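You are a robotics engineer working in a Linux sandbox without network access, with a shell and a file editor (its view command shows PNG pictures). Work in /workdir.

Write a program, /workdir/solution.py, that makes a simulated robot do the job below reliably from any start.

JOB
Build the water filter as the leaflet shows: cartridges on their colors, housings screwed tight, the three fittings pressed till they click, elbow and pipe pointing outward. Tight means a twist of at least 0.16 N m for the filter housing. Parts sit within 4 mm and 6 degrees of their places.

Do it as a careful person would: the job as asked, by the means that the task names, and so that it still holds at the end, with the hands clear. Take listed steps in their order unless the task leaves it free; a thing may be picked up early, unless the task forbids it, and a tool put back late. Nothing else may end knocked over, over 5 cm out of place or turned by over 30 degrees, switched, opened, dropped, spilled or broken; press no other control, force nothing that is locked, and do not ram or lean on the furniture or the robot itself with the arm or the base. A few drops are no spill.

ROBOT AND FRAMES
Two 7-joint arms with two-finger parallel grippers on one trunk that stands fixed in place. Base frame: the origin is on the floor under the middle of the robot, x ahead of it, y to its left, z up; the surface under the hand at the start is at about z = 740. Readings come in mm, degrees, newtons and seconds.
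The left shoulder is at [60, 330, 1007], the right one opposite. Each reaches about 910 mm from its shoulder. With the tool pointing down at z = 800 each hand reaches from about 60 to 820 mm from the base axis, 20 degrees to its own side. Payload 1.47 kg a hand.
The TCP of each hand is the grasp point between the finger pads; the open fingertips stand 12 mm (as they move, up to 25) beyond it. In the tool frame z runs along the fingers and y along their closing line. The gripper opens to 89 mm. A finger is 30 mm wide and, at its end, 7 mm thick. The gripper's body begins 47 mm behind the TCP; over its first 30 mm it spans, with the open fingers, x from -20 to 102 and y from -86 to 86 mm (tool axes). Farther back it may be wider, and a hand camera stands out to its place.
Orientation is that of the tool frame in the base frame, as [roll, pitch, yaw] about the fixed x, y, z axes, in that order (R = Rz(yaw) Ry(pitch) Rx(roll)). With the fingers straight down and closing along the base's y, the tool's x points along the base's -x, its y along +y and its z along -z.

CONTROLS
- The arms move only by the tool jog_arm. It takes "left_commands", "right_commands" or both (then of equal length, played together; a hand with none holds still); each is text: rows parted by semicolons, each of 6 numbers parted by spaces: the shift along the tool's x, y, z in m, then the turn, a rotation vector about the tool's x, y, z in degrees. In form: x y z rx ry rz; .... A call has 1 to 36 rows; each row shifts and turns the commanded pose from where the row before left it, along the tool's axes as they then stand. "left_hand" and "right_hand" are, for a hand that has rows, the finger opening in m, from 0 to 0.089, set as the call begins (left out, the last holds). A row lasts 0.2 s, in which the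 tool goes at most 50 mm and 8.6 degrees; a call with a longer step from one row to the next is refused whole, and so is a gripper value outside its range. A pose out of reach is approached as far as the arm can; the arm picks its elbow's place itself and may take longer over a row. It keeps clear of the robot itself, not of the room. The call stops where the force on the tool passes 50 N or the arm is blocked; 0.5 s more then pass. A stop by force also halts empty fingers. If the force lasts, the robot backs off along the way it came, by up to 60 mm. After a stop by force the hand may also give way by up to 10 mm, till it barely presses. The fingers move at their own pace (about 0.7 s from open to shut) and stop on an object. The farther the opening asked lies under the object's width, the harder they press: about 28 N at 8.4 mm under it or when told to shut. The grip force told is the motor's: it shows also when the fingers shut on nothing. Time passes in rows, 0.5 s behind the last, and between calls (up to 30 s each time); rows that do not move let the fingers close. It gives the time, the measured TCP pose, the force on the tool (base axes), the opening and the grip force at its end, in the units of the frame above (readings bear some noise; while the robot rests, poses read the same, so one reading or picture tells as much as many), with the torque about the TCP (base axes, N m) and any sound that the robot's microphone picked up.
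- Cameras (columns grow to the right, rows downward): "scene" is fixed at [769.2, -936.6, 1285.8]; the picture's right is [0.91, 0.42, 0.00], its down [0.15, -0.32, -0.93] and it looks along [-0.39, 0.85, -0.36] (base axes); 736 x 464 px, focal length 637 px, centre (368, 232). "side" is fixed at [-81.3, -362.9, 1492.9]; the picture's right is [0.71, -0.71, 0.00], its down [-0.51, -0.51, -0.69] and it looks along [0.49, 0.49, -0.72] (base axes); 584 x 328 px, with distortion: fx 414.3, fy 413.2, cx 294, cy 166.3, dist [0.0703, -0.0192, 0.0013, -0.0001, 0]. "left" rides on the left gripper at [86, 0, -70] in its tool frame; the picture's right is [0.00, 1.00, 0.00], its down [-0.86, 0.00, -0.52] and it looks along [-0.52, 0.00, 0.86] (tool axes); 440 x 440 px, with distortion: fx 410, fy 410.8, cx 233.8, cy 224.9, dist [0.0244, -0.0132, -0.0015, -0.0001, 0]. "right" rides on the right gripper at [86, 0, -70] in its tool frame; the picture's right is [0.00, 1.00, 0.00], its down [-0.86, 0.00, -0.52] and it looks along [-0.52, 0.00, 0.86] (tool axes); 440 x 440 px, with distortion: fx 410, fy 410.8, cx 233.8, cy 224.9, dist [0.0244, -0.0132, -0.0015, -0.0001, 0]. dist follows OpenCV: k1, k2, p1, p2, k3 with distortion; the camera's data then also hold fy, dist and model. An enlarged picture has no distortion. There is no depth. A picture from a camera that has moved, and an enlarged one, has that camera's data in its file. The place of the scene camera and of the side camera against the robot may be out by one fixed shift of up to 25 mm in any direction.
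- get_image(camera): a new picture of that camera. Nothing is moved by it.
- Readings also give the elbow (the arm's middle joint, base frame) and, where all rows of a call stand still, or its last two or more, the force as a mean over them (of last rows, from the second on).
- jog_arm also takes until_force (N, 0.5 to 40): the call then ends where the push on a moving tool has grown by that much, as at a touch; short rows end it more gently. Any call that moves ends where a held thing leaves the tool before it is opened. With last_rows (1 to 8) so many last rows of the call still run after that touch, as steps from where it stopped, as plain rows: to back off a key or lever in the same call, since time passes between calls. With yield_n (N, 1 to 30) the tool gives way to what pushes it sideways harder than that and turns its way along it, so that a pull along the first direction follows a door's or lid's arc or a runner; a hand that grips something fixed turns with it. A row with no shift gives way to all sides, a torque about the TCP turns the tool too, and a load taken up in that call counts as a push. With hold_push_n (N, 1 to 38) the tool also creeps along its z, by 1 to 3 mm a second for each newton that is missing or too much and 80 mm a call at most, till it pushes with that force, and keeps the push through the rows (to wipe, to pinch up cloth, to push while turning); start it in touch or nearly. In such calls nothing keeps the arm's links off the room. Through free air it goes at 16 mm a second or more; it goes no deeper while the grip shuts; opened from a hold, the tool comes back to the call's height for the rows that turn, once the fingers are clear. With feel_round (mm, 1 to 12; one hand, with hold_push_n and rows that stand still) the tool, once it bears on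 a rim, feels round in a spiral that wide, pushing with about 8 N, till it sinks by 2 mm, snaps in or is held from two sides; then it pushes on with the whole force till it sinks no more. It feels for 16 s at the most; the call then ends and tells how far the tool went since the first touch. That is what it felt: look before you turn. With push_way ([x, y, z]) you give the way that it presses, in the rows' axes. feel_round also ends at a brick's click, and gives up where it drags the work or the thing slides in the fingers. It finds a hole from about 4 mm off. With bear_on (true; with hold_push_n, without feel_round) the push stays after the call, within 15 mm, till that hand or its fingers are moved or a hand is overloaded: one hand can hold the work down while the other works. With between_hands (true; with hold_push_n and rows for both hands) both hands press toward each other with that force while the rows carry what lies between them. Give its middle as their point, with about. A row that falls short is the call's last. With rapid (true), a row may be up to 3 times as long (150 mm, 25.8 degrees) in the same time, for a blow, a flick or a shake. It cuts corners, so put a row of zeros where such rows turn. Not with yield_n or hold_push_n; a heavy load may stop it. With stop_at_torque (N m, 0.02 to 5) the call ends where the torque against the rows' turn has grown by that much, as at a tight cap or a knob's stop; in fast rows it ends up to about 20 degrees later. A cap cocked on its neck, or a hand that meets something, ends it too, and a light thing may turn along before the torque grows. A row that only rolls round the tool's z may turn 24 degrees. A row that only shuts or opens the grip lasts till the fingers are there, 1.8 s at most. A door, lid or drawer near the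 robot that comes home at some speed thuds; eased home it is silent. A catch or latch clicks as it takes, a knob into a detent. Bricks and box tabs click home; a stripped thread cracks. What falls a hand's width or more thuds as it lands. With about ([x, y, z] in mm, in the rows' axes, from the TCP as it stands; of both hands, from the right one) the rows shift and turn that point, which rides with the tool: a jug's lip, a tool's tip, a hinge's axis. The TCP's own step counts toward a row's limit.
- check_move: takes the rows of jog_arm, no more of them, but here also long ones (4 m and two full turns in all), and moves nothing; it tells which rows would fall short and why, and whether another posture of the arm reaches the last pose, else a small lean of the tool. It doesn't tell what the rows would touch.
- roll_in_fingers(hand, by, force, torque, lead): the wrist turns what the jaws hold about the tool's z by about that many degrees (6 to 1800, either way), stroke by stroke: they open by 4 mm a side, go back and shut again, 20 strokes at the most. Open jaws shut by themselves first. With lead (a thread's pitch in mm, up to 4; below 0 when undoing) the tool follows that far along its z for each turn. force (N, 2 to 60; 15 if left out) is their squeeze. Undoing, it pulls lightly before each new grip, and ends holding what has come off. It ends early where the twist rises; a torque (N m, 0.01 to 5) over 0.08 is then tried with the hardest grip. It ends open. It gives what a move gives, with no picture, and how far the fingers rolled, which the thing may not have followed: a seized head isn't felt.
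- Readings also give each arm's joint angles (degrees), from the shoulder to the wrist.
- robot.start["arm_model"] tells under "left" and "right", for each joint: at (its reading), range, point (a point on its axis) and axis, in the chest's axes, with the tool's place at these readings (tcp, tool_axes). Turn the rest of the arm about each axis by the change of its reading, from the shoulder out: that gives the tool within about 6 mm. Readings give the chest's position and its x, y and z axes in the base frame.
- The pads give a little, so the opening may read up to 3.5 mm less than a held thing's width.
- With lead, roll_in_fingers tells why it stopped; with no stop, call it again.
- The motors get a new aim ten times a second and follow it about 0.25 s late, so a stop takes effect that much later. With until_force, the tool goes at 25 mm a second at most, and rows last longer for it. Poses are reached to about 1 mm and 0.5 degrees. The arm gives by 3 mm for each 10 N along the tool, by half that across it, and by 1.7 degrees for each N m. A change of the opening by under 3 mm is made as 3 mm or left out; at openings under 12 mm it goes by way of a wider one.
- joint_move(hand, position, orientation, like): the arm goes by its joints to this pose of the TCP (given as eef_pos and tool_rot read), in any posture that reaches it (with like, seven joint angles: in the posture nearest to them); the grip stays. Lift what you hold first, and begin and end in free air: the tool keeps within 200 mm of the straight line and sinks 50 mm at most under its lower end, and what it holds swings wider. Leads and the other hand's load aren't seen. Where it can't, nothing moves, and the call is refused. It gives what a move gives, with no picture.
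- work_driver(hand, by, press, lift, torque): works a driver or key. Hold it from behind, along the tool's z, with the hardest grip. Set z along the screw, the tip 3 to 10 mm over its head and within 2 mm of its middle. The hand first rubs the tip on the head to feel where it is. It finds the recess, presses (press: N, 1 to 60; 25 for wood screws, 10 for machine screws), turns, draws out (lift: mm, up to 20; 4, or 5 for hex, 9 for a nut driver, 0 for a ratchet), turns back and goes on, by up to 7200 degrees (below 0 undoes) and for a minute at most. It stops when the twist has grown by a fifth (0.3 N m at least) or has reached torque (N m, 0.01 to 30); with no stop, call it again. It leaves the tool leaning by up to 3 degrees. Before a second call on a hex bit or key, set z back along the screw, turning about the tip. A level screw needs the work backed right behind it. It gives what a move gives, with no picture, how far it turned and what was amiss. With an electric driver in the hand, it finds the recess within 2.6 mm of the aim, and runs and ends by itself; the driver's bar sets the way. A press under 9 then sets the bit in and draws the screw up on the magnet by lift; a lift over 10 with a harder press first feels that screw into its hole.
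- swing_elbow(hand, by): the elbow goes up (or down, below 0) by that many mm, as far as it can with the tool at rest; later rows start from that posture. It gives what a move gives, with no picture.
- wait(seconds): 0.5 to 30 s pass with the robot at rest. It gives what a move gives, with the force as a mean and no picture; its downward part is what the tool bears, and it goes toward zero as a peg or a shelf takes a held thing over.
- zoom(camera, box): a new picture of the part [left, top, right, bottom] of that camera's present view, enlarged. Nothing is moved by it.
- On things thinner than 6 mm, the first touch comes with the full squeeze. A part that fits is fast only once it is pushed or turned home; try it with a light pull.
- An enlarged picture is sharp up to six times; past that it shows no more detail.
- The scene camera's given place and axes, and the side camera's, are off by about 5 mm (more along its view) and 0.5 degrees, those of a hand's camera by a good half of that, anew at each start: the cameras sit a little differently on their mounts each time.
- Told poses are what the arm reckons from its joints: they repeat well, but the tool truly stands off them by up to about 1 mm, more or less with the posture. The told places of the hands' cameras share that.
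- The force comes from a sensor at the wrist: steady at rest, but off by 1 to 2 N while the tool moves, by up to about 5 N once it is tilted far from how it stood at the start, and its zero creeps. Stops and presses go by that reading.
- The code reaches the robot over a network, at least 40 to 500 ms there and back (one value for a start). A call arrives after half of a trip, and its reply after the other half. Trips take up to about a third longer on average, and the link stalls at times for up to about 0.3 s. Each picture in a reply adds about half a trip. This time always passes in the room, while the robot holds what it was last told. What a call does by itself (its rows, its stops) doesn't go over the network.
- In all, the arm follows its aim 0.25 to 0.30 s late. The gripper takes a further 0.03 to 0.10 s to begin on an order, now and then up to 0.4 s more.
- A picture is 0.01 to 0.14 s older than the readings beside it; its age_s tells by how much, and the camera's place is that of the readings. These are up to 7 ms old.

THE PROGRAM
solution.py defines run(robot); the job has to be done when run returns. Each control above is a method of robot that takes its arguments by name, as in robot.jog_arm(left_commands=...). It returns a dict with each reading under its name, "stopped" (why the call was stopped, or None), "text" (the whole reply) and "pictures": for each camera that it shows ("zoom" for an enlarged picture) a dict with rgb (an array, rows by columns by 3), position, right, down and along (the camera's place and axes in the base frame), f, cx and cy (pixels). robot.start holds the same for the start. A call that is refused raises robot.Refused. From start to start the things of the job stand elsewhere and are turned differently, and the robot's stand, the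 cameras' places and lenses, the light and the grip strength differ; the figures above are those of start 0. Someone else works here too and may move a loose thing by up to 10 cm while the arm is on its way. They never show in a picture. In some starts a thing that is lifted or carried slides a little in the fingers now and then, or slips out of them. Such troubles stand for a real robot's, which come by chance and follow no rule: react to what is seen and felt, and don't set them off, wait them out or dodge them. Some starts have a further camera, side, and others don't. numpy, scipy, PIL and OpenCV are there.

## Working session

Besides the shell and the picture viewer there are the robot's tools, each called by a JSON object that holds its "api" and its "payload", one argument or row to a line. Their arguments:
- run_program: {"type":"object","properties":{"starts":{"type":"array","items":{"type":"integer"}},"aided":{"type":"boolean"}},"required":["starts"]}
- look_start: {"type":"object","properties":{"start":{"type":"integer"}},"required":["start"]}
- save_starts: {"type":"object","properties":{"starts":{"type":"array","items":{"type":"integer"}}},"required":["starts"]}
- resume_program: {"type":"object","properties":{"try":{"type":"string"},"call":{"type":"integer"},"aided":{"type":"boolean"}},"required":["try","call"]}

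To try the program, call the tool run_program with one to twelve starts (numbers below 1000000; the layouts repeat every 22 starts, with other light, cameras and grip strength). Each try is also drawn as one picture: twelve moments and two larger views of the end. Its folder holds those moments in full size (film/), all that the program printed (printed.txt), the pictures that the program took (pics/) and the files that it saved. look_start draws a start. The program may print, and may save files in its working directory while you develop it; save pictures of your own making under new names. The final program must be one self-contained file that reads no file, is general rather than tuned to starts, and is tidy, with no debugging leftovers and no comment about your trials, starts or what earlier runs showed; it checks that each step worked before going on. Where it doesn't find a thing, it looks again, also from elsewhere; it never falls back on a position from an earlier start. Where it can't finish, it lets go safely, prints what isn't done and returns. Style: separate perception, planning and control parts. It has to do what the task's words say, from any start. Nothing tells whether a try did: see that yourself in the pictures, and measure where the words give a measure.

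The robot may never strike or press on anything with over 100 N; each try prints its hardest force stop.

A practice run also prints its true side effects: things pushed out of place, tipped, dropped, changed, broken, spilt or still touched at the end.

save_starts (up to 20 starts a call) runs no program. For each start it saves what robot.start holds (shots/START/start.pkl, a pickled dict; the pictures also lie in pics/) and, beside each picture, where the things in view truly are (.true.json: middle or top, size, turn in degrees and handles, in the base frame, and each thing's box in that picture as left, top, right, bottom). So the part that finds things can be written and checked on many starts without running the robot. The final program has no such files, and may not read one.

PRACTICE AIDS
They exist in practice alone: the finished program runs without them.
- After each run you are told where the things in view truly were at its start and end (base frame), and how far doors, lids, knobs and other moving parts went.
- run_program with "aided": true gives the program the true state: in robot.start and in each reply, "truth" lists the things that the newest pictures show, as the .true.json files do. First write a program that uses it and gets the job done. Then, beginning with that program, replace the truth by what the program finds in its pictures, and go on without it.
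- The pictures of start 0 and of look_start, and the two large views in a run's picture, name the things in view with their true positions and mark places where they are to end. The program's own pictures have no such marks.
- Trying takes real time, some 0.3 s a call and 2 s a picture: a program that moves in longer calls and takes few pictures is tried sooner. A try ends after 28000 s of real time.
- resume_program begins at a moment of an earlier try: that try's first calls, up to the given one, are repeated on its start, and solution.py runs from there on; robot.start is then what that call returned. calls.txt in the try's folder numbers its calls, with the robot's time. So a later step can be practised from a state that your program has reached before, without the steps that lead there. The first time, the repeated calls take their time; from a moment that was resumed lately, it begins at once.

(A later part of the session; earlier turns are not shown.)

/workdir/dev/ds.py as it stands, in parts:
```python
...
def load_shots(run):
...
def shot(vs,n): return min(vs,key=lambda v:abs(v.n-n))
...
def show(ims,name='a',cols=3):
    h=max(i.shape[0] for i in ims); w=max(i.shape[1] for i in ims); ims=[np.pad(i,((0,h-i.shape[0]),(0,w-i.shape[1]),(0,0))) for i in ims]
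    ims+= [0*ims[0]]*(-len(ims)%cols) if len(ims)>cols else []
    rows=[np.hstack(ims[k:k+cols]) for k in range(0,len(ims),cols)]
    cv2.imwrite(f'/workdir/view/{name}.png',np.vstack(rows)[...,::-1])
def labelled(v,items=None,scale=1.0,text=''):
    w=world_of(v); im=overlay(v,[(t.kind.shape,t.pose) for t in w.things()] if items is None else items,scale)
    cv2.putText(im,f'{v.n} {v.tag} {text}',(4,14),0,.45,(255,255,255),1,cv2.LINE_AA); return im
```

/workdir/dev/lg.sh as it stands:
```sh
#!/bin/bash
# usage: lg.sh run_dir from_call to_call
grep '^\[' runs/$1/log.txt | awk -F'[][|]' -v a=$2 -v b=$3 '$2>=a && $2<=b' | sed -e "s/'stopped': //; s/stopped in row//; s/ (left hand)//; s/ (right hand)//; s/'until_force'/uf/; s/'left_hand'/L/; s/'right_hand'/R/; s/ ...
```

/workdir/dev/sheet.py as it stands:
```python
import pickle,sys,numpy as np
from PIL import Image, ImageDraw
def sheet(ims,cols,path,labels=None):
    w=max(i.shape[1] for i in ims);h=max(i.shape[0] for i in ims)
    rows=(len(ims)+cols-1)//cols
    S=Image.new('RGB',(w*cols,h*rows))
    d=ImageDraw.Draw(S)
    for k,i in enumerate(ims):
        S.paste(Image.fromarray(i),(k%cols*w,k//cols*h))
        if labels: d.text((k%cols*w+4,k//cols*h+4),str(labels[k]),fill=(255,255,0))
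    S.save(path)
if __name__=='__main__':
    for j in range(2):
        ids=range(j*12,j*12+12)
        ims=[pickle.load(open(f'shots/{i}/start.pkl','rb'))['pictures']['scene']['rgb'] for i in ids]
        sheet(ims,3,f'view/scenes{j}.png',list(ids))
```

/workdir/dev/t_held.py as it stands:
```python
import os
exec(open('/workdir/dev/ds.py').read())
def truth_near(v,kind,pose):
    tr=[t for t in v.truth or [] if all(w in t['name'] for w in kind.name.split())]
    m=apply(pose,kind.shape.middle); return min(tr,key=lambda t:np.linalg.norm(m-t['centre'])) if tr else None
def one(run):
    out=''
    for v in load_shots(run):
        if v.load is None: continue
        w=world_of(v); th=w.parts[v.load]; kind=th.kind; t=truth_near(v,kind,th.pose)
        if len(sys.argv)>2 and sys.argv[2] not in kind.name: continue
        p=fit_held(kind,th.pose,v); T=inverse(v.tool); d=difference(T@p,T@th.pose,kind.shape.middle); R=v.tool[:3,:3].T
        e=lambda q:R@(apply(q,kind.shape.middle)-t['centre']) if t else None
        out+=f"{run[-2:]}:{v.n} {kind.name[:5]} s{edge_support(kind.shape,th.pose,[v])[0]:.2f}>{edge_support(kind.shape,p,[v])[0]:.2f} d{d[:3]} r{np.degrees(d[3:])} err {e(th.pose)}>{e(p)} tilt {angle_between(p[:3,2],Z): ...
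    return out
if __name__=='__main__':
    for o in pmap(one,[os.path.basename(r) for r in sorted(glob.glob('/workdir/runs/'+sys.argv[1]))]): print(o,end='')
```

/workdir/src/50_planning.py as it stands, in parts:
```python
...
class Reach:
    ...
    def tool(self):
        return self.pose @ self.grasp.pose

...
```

{"api": "run_program", "payload": {
  "starts": [3,4,5,6],
  "aided": true
}}

```text
start 3: the program ran to its end; ended at 952 s after 524 calls; force stops 0; side effects: none; picture: runs/015_start3/film.png
truly, at the start (base frame, mm): water filter base middle [535.0, 30.0, 774.0], turned -105.0 degrees; riser tube middle [689.0, -152.0, 786.0], turned -90.0 degrees; white sediment cartridge middle [559.0, 322.0, 792.0], turned 144.0 degrees; riser tube middle [619.0, -152.0, 786.0], turned -90.0 degrees; black carbon cartridge middle [461.0, 397.0, 792.0], turned 120.0 degrees; riser tube middle [549.0, -152.0, 786.0], turned -90.0 degrees; orange mineral cartridge middle [660.0, 453.0, 792.0], turned -55.0 degrees; filter housing middle [640.0, 333.0, 780.0], turned 84.0 degrees; filter housing middle [440.0, 285.0, 780.0], turned -105.0 degrees; filter housing middle [716.0, -3.0, 780.0], turned 9.0 degrees; inlet elbow middle [719.0, 373.0, 762.0], turned 51.0 degrees; red flow knob middle [633.0, -189.0, 764.0], turned -163.0 degrees; outlet pipe middle [566.0, -270.0, 761.0], turned -24.0 degrees; green kit board middle [579.0, 53.0, 757.0], turned -90.0 degrees
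truly, at the end (base frame, mm): water filter base middle [535.0, 30.0, 774.0], turned -104.0 degrees; riser tube middle [539.0, -61.0, 802.0], turned -122.0 degrees; white sediment cartridge middle [582.0, 109.0, 824.0], turned 110.0 degrees; riser tube middle [582.0, 109.0, 802.0], turned -27.0 degrees; black carbon cartridge middle [561.0, 23.0, 824.0], turned 107.0 degrees; riser tube middle [561.0, 24.0, 802.0], turned -66.0 degrees; orange mineral cartridge middle [538.0, -62.0, 824.0], turned -152.0 degrees; filter housing middle [539.0, -61.0, 839.0], turned 117.0 degrees; filter housing middle [561.0, 24.0, 839.0], turned -130.0 degrees; filter housing middle [582.0, 109.0, 839.0], turned 53.0 degrees; inlet elbow middle [521.0, 165.0, 801.0], turned -103.0 degrees; red flow knob middle [490.0, 42.0, 796.0], turned -113.0 degrees; outlet pipe middle [455.0, -94.0, 850.0], turned -105.0 degrees
Setback: the pipe lies otherwise than planned for.
The water filter is built.
risR0 miss15 risR0 risR0 miss16 whiL0 blaL0 oraL0 houR52 SCR 1073/0.28 houR52 SCR 1076/0.28 houL70 SCR 1097/0.27 knoR15 PRE snap elb>LL90 elb~L70 ref ALI PRE snap pip~R70 <<462:the pipe lies otherwise than planned for>> pip~R70 ALI PRE snap | real 1544 cpu 81

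start 4: the program ran to its end; ended at 989 s after 560 calls; force stops 0; side effects: none; picture: runs/015_start4/film.png
truly, at the start (base frame, mm): water filter base middle [622.0, 294.0, 774.0], turned -1.0 degrees; riser tube middle [694.0, -81.0, 786.0], turned -90.0 degrees; white sediment cartridge middle [673.0, 83.0, 792.0], turned -36.0 degrees; riser tube middle [624.0, -81.0, 786.0], turned -90.0 degrees; black carbon cartridge middle [570.0, 449.0, 792.0], turned 134.0 degrees; riser tube middle [554.0, -80.0, 786.0], turned -90.0 degrees; orange mineral cartridge middle [745.0, 458.0, 792.0], turned -168.0 degrees; filter housing middle [670.0, 505.0, 780.0], turned 28.0 degrees; filter housing middle [431.0, 283.0, 780.0], turned 142.0 degrees; filter housing middle [567.0, -195.0, 780.0], turned -49.0 degrees; inlet elbow middle [438.0, 127.0, 762.0], turned 56.0 degrees; red flow knob middle [663.0, 184.0, 764.0], turned 27.0 degrees; outlet pipe middle [717.0, -257.0, 761.0], turned 177.0 degrees; green kit board middle [585.0, 125.0, 757.0], turned -90.0 degrees
truly, at the end (base frame, mm): water filter base middle [622.0, 295.0, 774.0], turned -1.0 degrees; riser tube middle [711.0, 319.0, 802.0], turned -84.0 degrees; white sediment cartridge middle [534.0, 322.0, 824.0], turned 33.0 degrees; riser tube middle [622.0, 321.0, 802.0], turned -25.0 degrees; black carbon cartridge middle [623.0, 321.0, 824.0], turned 115.0 degrees; riser tube middle [535.0, 322.0, 802.0], turned -14.0 degrees; orange mineral cartridge middle [712.0, 319.0, 824.0], turned -171.0 degrees; filter housing middle [623.0, 321.0, 839.0], turned 4.0 degrees; filter housing middle [535.0, 322.0, 839.0], turned 36.0 degrees; filter housing middle [711.0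, 319.0, 839.0], turned 144.0 degrees; inlet elbow middle [495.0, 249.0, 801.0], turned -1.0 degrees; red flow knob middle [622.0, 248.0, 796.0], turned 26.0 degrees; outlet pipe middle [762.0, 245.0, 850.0], turned -2.0 degrees
The water filter is built.
risL0 miss16 miss16 risL0 risL15 whiL0 blaL0 oraL0 houL90 ref SCR 1072/0.27 houL60 SCR 1074/0.31 hou>SR60 ref ref houL0 SCR 1075/0.27 knoL15 miss9 PRE snap elb~L70 ref ALI ALI PRE snap pip~R70 ref slid4 ALI ALI PRE snap | real 1487 cpu 75

start 5: the program ran to its end; ended at 1026 s after 578 calls; force stops 0; side effects: none; picture: runs/015_start5/film.png
truly, at the start (base frame, mm): water filter base middle [531.0, 58.0, 774.0], turned -174.0 degrees; riser tube middle [635.0, -159.0, 786.0], turned -90.0 degrees; white sediment cartridge middle [555.0, 196.0, 792.0], turned 93.0 degrees; riser tube middle [565.0, -159.0, 786.0], turned -90.0 degrees; black carbon cartridge middle [555.0, 277.0, 792.0], turned 134.0 degrees; riser tube middle [495.0, -160.0, 786.0], turned -90.0 degrees; orange mineral cartridge middle [413.0, 257.0, 792.0], turned -112.0 degrees; filter housing middle [491.0, 462.0, 780.0], turned 70.0 degrees; filter housing middle [525.0, 351.0, 780.0], turned 60.0 degrees; filter housing middle [380.0, -306.0, 780.0], turned -124.0 degrees; inlet elbow middle [371.0, 384.0, 762.0], turned -46.0 degrees; red flow knob middle [429.0, -64.0, 764.0], turned 119.0 degrees; outlet pipe middle [408.0, -208.0, 761.0], turned 106.0 degrees; green kit board middle [523.0, 45.0, 757.0], turned -90.0 degrees
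truly, at the end (base frame, mm): water filter base middle [531.0, 58.0, 774.0], turned -174.0 degrees; riser tube middle [621.0, 42.0, 802.0], turned -93.0 degrees; white sediment cartridge middle [621.0, 42.0, 824.0], turned 102.0 degrees; riser tube middle [534.0, 33.0, 802.0], turned -54.0 degrees; black carbon cartridge middle [535.0, 33.0, 824.0], turned 83.0 degrees; riser tube middle [446.0, 23.0, 802.0], turned -49.0 degrees; orange mineral cartridge middle [447.0, 22.0, 824.0], turned -113.0 degrees; filter housing middle [446.0, 23.0, 839.0], turned 50.0 degrees; filter housing middle [621.0, 42.0, 839.0], turned 14.0 degrees; filter housing middle [534.0, 33.0, 839.0], turned 68.0 degrees; inlet elbow middle [651.0, 119.0, 801.0], turned -175.0 degrees; red flow knob middle [526.0, 105.0, 796.0], turned -56.0 degrees; outlet pipe middle [386.0, 89.0, 850.0], turned -172.0 degrees
Setback: the base isn't where it was.
Setback: the base isn't where it was.
Setback: the pipe lies otherwise than planned for.
The water filter is built.
risR0 miss16 miss16 risR0 slid7 risR0 whiL0 blaL0 oraL0 houL52 SCR 1072/0.26 houL60 <<241:the base isn't where it was>> ASIDE ref ref LOC-bas houL0 SCR 1072/0.27 houL52 <<330:the base isn't where it was>> ASIDE ref LOC-bas houL0 SCR 1071/0.26 knoL15 PRE snap elb~L70 ALI ALI PRE snap pip~L70 <<517:the pipe lies otherwise than planned for>> pip~L70 ALI PRE snap | real 1650 cpu 82

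start 6: the program ran to its end; ended at 989 s after 549 calls; force stops 0; side effects: none; picture: runs/015_start6/film.png
truly, at the start (base frame, mm): water filter base middle [487.0, -54.0, 775.0], turned 24.0 degrees; riser tube middle [637.0, -209.0, 786.0], turned -91.0 degrees; white sediment cartridge middle [691.0, 101.0, 792.0], turned -19.0 degrees; riser tube middle [567.0, -208.0, 786.0], turned -91.0 degrees; black carbon cartridge middle [433.0, 349.0, 792.0], turned 173.0 degrees; riser tube middle [497.0, -206.0, 786.0], turned -91.0 degrees; orange mineral cartridge middle [563.0, 288.0, 792.0], turned -22.0 degrees; filter housing middle [685.0, 340.0, 780.0], turned 106.0 degrees; filter housing middle [569.0, 373.0, 780.0], turned 24.0 degrees; filter housing middle [583.0, -387.0, 780.0], turned 6.0 degrees; inlet elbow middle [624.0, 139.0, 762.0], turned 53.0 degrees; red flow knob middle [510.0, -357.0, 764.0], turned 51.0 degrees; outlet pipe middle [428.0, -369.0, 761.0], turned -178.0 degrees; green kit board middle [532.0, -2.0, 757.0], turned -91.0 degrees
truly, at the end (base frame, mm): water filter base middle [485.0, -52.0, 774.0], turned 24.0 degrees; riser tube middle [555.0, 8.0, 802.0], turned -52.0 degrees; white sediment cartridge middle [395.0, -66.0, 824.0], turned 6.0 degrees; riser tube middle [475.0, -28.0, 802.0], turned -50.0 degrees; black carbon cartridge middle [475.0, -29.0, 824.0], turned 90.0 degrees; riser tube middle [395.0, -65.0, 802.0], turned -42.0 degrees; orange mineral cartridge middle [556.0, 8.0, 824.0], turned -55.0 degrees; filter housing middle [555.0, 8.0, 839.0], turned 18.0 degrees; filter housing middle [475.0, -28.0, 839.0], turned -31.0 degrees; filter housing middle [394.0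, -65.0, 839.0], turned 93.0 degrees; inlet elbow middle [390.0, -147.0, 801.0], turned 24.0 degrees; red flow knob middle [505.0, -95.0, 796.0], turned 93.0 degrees; outlet pipe middle [632.0, -36.0, 850.0], turned 26.0 degrees
Setback: the housing slipped out of the fingers.
Setback: the pipe lies otherwise than planned for.
Setback: the pipe lies otherwise than planned for.
The water filter is built.
risL0 risR0 risR0 miss16 whiL0 slid13 miss62 slid10 blaL0 oraL0 houR52 SCR 1075/0.27 hou>SL70 houL0 miss6 slid6 SCR 1072/0.27 houL90 <<316:the housing slipped out of the fingers>> LOC-hou houL90 ref SCR 1073/0.29 knoR15 PRE snap elb~L70 ALI PRE snap pip~R45 <<485:the pipe lies otherwise than planned for>> pip~R45 <<488:the pipe lies otherwise than planned for>> pip~R45 ALI PRE snap | real 1606 cpu 81
```

```bash
cd /workdir && cat > dev/lq.sh <<'E'
#!/bin/bash
# usage: lq.sh run from to [width]   (log without the calls)
bash dev/lg.sh $1 $2 $3 ${4:-170} | grep -v '\] \. \|ADVANCE\|_LOWER\|stroke' | sed -E 's/\.0([],])/\1/g'
E
bash dev/lq.sh 015_start6 95 160; echo ...; bash dev/lg.sh 015_start6 305 330 190 | sed -E 's/\.0([],])/\1/g'
```

```text
[99|173] lowered True missing 3.4
[103|177] mounted riser 0.59 [557.3 5.1 801.9] d[0.2 -0. -0.1] r[0.5 -0. -0.1] head-171.4 true[557, 5, 802] tilt0 yaw-53.0
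[103|177] CARRY white cartridge cost 1.2
[103|177] APPROACH left tilt0 w40 h70 play7.0 c0.4 at[690.1 101.1 821.9] z[-0, 0, -1] q[20 49 0 69 0 62 -58]
[108|186] track white cartridge 0.64 [691. 101.8 792. ] d[0.9 0.7 0. ] r[0. -0. -12.5] true[691, 101, 792] tilt0 yaw-19.0
[113|195] PLACE left tilt0 w40 h70 play7.0 c0.4 at[396. -65.6 853.9] z[-0, -0, -1] q[50 17 0 115 0 48 -17]
[117|199] held white cartridge 0.39 [395.7 -65.9 886. ] in tool d[0.6 -0.1 12.4] r[0.1 1.8 -0.1] true[395, -65, 875] tilt1 yaw6.0
[117|199] track base 0.74 [486.7 -53.5 774.5] d[-0.3 0.6 -0. ] r[-0. -0. 0.4] true[487, -54, 775] tilt1 yaw24.0
[121|203] lowered False missing 62.0
[124|205] held white cartridge 0.73 [396.3 -65.1 885.4] in tool d[0.2 0. 10.1] r[0.1 -1.1 0. ] true[396, -64, 884] tilt1 yaw6.0
[124|205] track base 0.78 [487.3 -53.8 774.5] d[0.5 -0.3 0. ] r[0. 0. 0.1] true[487, -54, 774] tilt0 yaw24.0
[128|215] lowered True missing 1.3
[132|219] mounted white cartridge 0.49 [395.4 -65.9 824.2] d[-0.9 0.3 0.2] r[0.7 -0.3 -0. ] head113.7 true[395, -66, 824] tilt0 yaw6.0
[132|219] CARRY black cartridge cost 0.3
[132|219] APPROACH left tilt0 w40 h70 play7.0 c0.0 at[433.2 349.3 821.9] z[0, 0, -1] q[-3 -3 0 148 0 35 -13]
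[135|223] track black cartridge 0.78 [433.1 349.5 792. ] d[-0.2 0.2 0. ] r[-0. 0.2 -1.8] true[433, 349, 792] tilt0 yaw173.0
[140|232] PLACE left tilt0 w40 h70 play7.0 c0.0 at[476.6 -30.1 853.9] z[-0, -0, -1] q[41 22 0 107 0 51 -55]
[144|235] held black cartridge 0.80 [476.4 -29.9 896.6] in tool d[-0.1 0. -0.1] r[-0.1 0.9 0. ] true[476, -31, 897] tilt0 yaw90.0
[144|235] track base 0.75 [487.5 -53.7 774.5] d[0.2 0.1 -0. ] r[0. 0. -0.2] true[487, -54, 774] tilt0 yaw24.0
[148|245] lowered True missing -0.3
[152|249] mounted black cartridge 0.67 [476.6 -30.3 824. ] d[-0.3 -0.3 -0. ] r[0. -0.1 -0. ] head84.3 true[477, -30, 824] tilt0 yaw90.0
[152|249] CARRY orange cartridge cost 0.2
[152|249] APPROACH left tilt0 w40 h70 play7.0 c0.0 at[562.8 288.4 821.9] z[0, 0, -1] q[5 18 0 120 0 42 -77]
[155|252] track orange cartridge 0.74 [563.2 288.8 792. ] d[0.3 0.3 -0. ] r[0.1 0.3 -10.4] true[563, 288, 792] tilt0 yaw-22.0
[160|261] PLACE left tilt0 w40 h70 play7.0 c0.0 at[557.3 5.8 853.9] z[-0, 0, -1] q[33 30 0 95 0 55 -93]
...
[306|589] mounted housing 0.62 [474.7 -28. 839.3] d[0.2 -0.2 0.3] r[0.4 -0.7 1.3] head-108.2 true[474, -28, 839] tilt0 yaw-31.0
[306|589] ADVANCE housing
[306|589] ADVANCE housing
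[306|589] CARRY housing cost 5.5
[306|589] APPROACH left tilt90 w57 h66 play7.0 c0.0 at[695. 342.7 787.9] z[-0, -0, -1] q[-1 44 0 84 0 52 15]
[310|595] track housing 0.67 [684.9 339.9 780.6] d[0.4 0.3 0. ] r[0. -0. 0.] true[685, 340, 780] tilt90 yaw106.0
[311|596] . jog_ {} [695.6 343.1 838.3] F [-0.5 -0.3 0.3] M [0.03, -0.05, 0.03] o 71.2 {}
[313|601] . jog_ {uf: 5} [695.8 342.8 787.4] F [-0.6 -0.4 0. ] M [0.04, -0.08, 0.04] o 71.2 {}
[314|603] . jog_ {L: 0.0} [695.8 343. 787.6] F [-0.7 -0.2 0.2] M [0.03, -0.1, 0.03] o 57.6 {}
[315|604] . jog_ {} [695.6 342.9 832.2] F [-0.6 0. -0.1] M [-0.01, -0.07, 0.04] o 24.4 {' 4: the held thing left the tool; the commanded pose is now the measured one'}
[316|605] SETBACK the housing slipped out of the fingers
[316|605] ADVANCE housing
[316|605] LOCATE housing
[318|608] . jog_ {L: 0.089} [652.2 320.7 1103.2] F [-0.4 -0.2 -0.1] M [0.02, -0.04, 0.02] o 88.8 {}
[323|613] mounted housing 0.00 [554.8 8.5 845.3] d[0. 0. 0.] r[0. 0. 0.] head24.5 true[474, -28, 839] tilt0 yaw-31.0
[323|613] detect housing 0.68 (array([684.1, 335.6, 780.5]), [1, 0, -0]) 1s
[323|613] CARRY housing cost 5.4
[323|613] APPROACH left tilt90 w57 h66 play7.0 c0.0 at[694.7 338.6 787.9] z[-0, -0, -1] q[-1 44 0 84 0 52 14]
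[324|617] . jog_ {L: 0.071} [647.2 188. 1066.2] F [-0.3 -0.2 0.3] M [0, 0, 0.03] o 70.9 {}
[327|621] track housing 0.67 [684.4 335.7 781. ] d[0.3 0.2 0.5] r[-2.1 -0. 0.5] true[684, 336, 780] tilt91 yaw106.0
[328|622] . jog_ {} [694.4 340.8 838. ] F [-0.6 -0.4 0.4] M [0.05, -0.08, 0.03] o 70.9 {}
[330|627] . jog_ {uf: 5} [695.2 339.2 787.4] F [-0.6 -0.6 0.4] M [0.08, -0.06, 0.03] o 70.9 {}
```

```bash
cd /workdir && python3 dev/t_held.py '015*' | sed 's/  */ /g;s/\[ /[/g' | awk '{print}' | grep -v 'elbow\|knob' | python3 -c "
import sys,re
for l in sys.stdin:
    m=re.findall(r'\[([^\]]*)\]',l); v=[[float(x) for x in s.split()] for s in m]
    if len(v)<4 or max(map(abs,v[0]))>1.5 or max(map(abs,v[3]))>1.6 and 'pipe' not in l: print(l,end='')
"
```

```text
t3:93 riser s0.70>0.73 d[-0.1 -0.1 0.1] r[-0.4 0.5 0.1] err [-3.4 0.5 0.7]>[-3.5 0.4 0.7] tilt 1/6
t3:100 riser s0.74>0.74 d[0.1 -0.1 0.1] r[-0.3 0.2 0. ] err [-3.7 0.2 0.3]>[-3.6 0.1 0.4] tilt 0/5
t4:45 riser s0.73>0.74 d[0.2 -0.1 0.1] r[-0.4 -0.3 0. ] err [-3.1 0. -0.2]>[-2.9 -0.1 -0.1] tilt 1/6
t4:52 riser s0.74>0.74 d[0.2 0. 0.1] r[-0.2 0.1 0. ] err [-2.8 -0.7 0.3]>[-2.6 -0.6 0.4] tilt 0/6
t4:494 pipe s0.36>0.70 d[1.7 -1. -0.6] r[2.3 -2.5 -0.6] err [-2.7 2.7 -1. ]>[-1. 1.7 -1.6] tilt 3/3
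t5:46 riser s0.66>0.68 d[0. 0.3 0.1] r[0.1 -0.4 -0. ] err [-3.6 -0.1 0. ]>[-3.6 0.1 0.1] tilt 0/6
t5:53 riser s0.68>0.68 d[0.1 0. 0.1] r[0.2 -0.6 0. ] err [-3.6 0.9 -0.2]>[-3.6 1. -0.1] tilt 0/6
t5:61 riser s0.67>0.68 d[0.3 -0.1 0. ] r[-0.1 0.6 0. ] err [-2. 0.6 1.1]>[-1.7 0.6 1.1] tilt 1/3
t5:83 riser s0.62>0.76 d[0.5 0.5 3.7] r[-0.3 9.8 1.1] err [-3.8 0.3 0.2]>[-3.3 0.8 3.9] tilt 9/5
t5:186 housi s0.74>0.79 d[-0.2 0.1 -0.1] r[0. 0.3 -0. ] err [1.9 -0.3 -1.6]>[1.6 -0.3 -1.8] tilt 1/0
t5:241 housi s0.51>0.77 d[1.8 -0.6 -1.1] r[-0.2 -0.4 -0.4] err [-0.3 0.1 -0.3]>[1.5 -0.6 -1.4] tilt 1/0
t6:86 riser s0.71>0.71 d[0. 0.1 0. ] r[-0.7 0.5 0.3] err [-2.7 0.1 -0.4]>[-2.7 0.2 -0.4] tilt 1/6
t6:93 riser s0.70>0.72 d[0.2 -0. 0.1] r[-0.3 0.1 0. ] err [-3.4 -0.5 -0.1]>[-3.2 -0.5 -0.1] tilt 0/5
t6:117 white s0.32>0.39 d[0.6 -0.1 12.4] r[0.1 1.8 -0.1] err [0.4 -0.2 -23.4]>[1.1 -0.3 -11. ] tilt 2/1
t6:124 white s0.38>0.73 d[0.2 0. 10.1] r[0.1 -1.1 0. ] err [0.8 0.1 -11.5]>[1.1 0.2 -1.4] tilt 1/1
t6:267 housi s0.49>0.73 d[0.2 -0.1 5.8] r[0.1 -0.2 0. ] err [0.8 0.1 -6.5]>[1.1 0. -0.7] tilt 0/0
```

```bash
cd /workdir && bash dev/lg.sh 015_start4 32 66 170 | sed -E 's/\.0([],])/\1/g' | grep -v 'ADVANCE\|_LOWER'; cat > /tmp/a.py <<'E'
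exec(open('/workdir/dev/ds.py').read())
vs=load_shots('015_start4'); ims=[]
for n in (36,45,52,60):
    v=shot(vs,n); ims+=[labelled(v,scale=1.6)[100:600,150:600]]
    print(v.n,[ (t['centre'],t['tilt'],t['yaw']) for t in v.truth if 'riser' in t['name']], v.tool[:3,3],v.tool[:3,0])
show(ims,cols=4)
E
python3 /tmp/a.py
```

```text
[32|70] track base 0.80 [621.3 296.1 774.5] d[0.7 -0.2 0. ] r[0. 0. -0.] true[622, 294, 774] tilt0 yaw-1.0
[32|70] colours ('white', 'black', 'orange')
[32|70] CARRY riser cost 0.4
[32|70] APPROACH left tilt0 w14 h65 play7.0 c0.0 at[550.8 -79.7 816.9] z[0, 0, -1] q[40 42 0 82 0 56 -28]
[33|71] . jog_ {L: 0.028} [586.8 172.4 1043.5] F [0.3 0.4 -0.1] M [-0.04, 0.04, -0.01] o 28.1 {}
[36|75] track riser 0.72 [552.6 -76.5 786.5] d[1.8 3.2 0.5] r[5.4 2. 6.1] true[554, -80, 786] tilt0 yaw-90.0
[37|77] . jog_ {} [555.2 -85.2 866.7] F [0. 0. 0.2] M [0, 0, 0.01] o 28.1 {}
[39|81] . jog_ {uf: 5} [553.8 -79.6 817.3] F [0.1 0.4 -0.1] M [-0.05, 0.02, 0.01] o 28.1 {}
[40|82] . jog_ {L: 0.0} [553.7 -79.6 817.4] F [-0.1 0.4 0.3] M [-0.06, 0.03, 0.01] o 14.1 {}
[41|84] . jog_ {} [553.6 -79.5 862.9] F [-0.2 -0.1 0. ] M [0.03, -0.03, 0] o 14.1 {}
[41|84] PLACE left tilt0 w14 h65 play7.0 c0.0 at[533.6 323.1 833. ] z[0, -0, -1] q[1 12 0 126 0 42 15]
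[45|89] held riser 0.74 [534.1 323.3 851.1] in tool d[0.2 -0.1 0.1] r[-0.4 -0.3 0. ] true[537, 324, 851] tilt6 yaw-14.0
[45|89] track base 0.74 [621.8 294.8 774.5] d[0.5 -1.3 0. ] r[0. 0. -0.] true[622, 294, 774] tilt0 yaw-1.0
[46|90] . jog_ {} [533.9 320.9 876.4] F [0.1 0. 0.1] M [0.01, 0.01, 0.01] o 14.1 {}
[48|95] . jog_ {uf: 6} [533.4 321. 848.7] F [0. 0.1 0.1] M [-0.01, 0.01, 0] o 14.1 {" 15: TOUCH on the row's line, as far along as the tool got"}
[49|96] lowered False missing 15.9
[50|97] . jog_ {} [533.8 322.6 880.5] F [-0.1 0.1 0. ] M [0, -0.01, 0] o 14.1 {}
[52|98] held riser 0.74 [534.3 322.9 849.6] in tool d[0.2 0. 0.1] r[-0.2 0.1 0. ] true[537, 323, 850] tilt6 yaw-14.0
[52|98] track base 0.74 [621.7 294.7 774.5] d[-0.1 -0.1 0. ] r[0. 0. -0.1] true[622, 294, 774] tilt0 yaw-1.0
[53|100] . jog_ {} [533.7 320.1 875.7] F [-0.2 0.2 0.1] M [-0.02, -0.02, 0] o 14.1 {}
[55|104] . jog_ {uf: 6} [533.7 321.2 848.6] F [0. 0.2 0.3] M [-0.03, 0.01, 0.01] o 14.1 {" 15: TOUCH on the row's line, as far along as the tool got"}
[57|113] . jog_ {'hold_push_n': 8, 'feel_round': 4} [538.9 327.5 848.7] F [-0.4 2.6 7.7] M [0.08, -0.04, 0.02] o 14.1 {'the left tool went since the first touch': [5, 6
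[57|113] lowered False missing 15.9
[58|114] . jog_ {} [531.7 319.5 876.1] F [-0.2 0.1 0. ] M [-0.01, -0.02, 0] o 14.1 {}
[60|116] held riser 0.77 [532.5 320.1 845. ] in tool d[0.7 -0. 0.3] r[-0.2 -0.6 -0.1] true[534, 320, 845] tilt1 yaw-14.0
[60|116] track base 0.75 [621.8 294.5 774.5] d[0. -0.1 0. ] r[0. 0. 0.] true[622, 294, 774] tilt0 yaw-1.0
[61|117] . jog_ {} [533.6 321.1 873.3] F [-0.2 0.1 0.2] M [-0.01, -0.02, 0] o 14.1 {}
[63|123] . jog_ {uf: 6} [533.3 321. 832.8] F [-0.2 -0.1 0.5] M [-0.01, -0.02, 0.01] o 14.1 {" 24: TOUCH on the row's line, as far along as the tool got"}
[64|124] lowered True missing -0.3
[65|125] . jog_ {L: 0.028} [533.3 321. 832.8] F [-0.1 0.2 0.2] M [-0.03, -0.01, 0.01] o 27.7 {}
[66|127] . jog_ {} [532.8 321.1 892.7] F [-0.1 0. -0.1] M [0, 0, 0] o 27.7 {}
36 [([694.0, -81.0, 786.0], 0, -90.0), ([624.0, -81.0, 786.0], 0, -90.0), ([554.0, -80.0, 786.0], 0, -90.0)] [551.3 -78.3 877. ] [ 0.4 -0.9 -0. ]
45 [([694.0, -81.0, 786.0], 0, -90.0), ([624.0, -81.0, 786.0], 0, -90.0), ([537.0, 324.0, 851.0], 6, -14.0)] [533.8 323.2 881.9] [1.  0.2 0. ]
52 [([694.0, -81.0, 786.0], 0, -90.0), ([624.0, -81.0, 786.0], 0, -90.0), ([537.0, 323.0, 850.0], 6, -14.0)] [534.  322.6 880.4] [1.  0.2 0. ]
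60 [([694.0, -81.0, 786.0], 0, -90.0), ([624.0, -81.0, 786.0], 0, -90.0), ([534.0, 320.0, 845.0], 1, -14.0)] [532.  319.7 876.1] [ 1.   0.2 -0. ]
```

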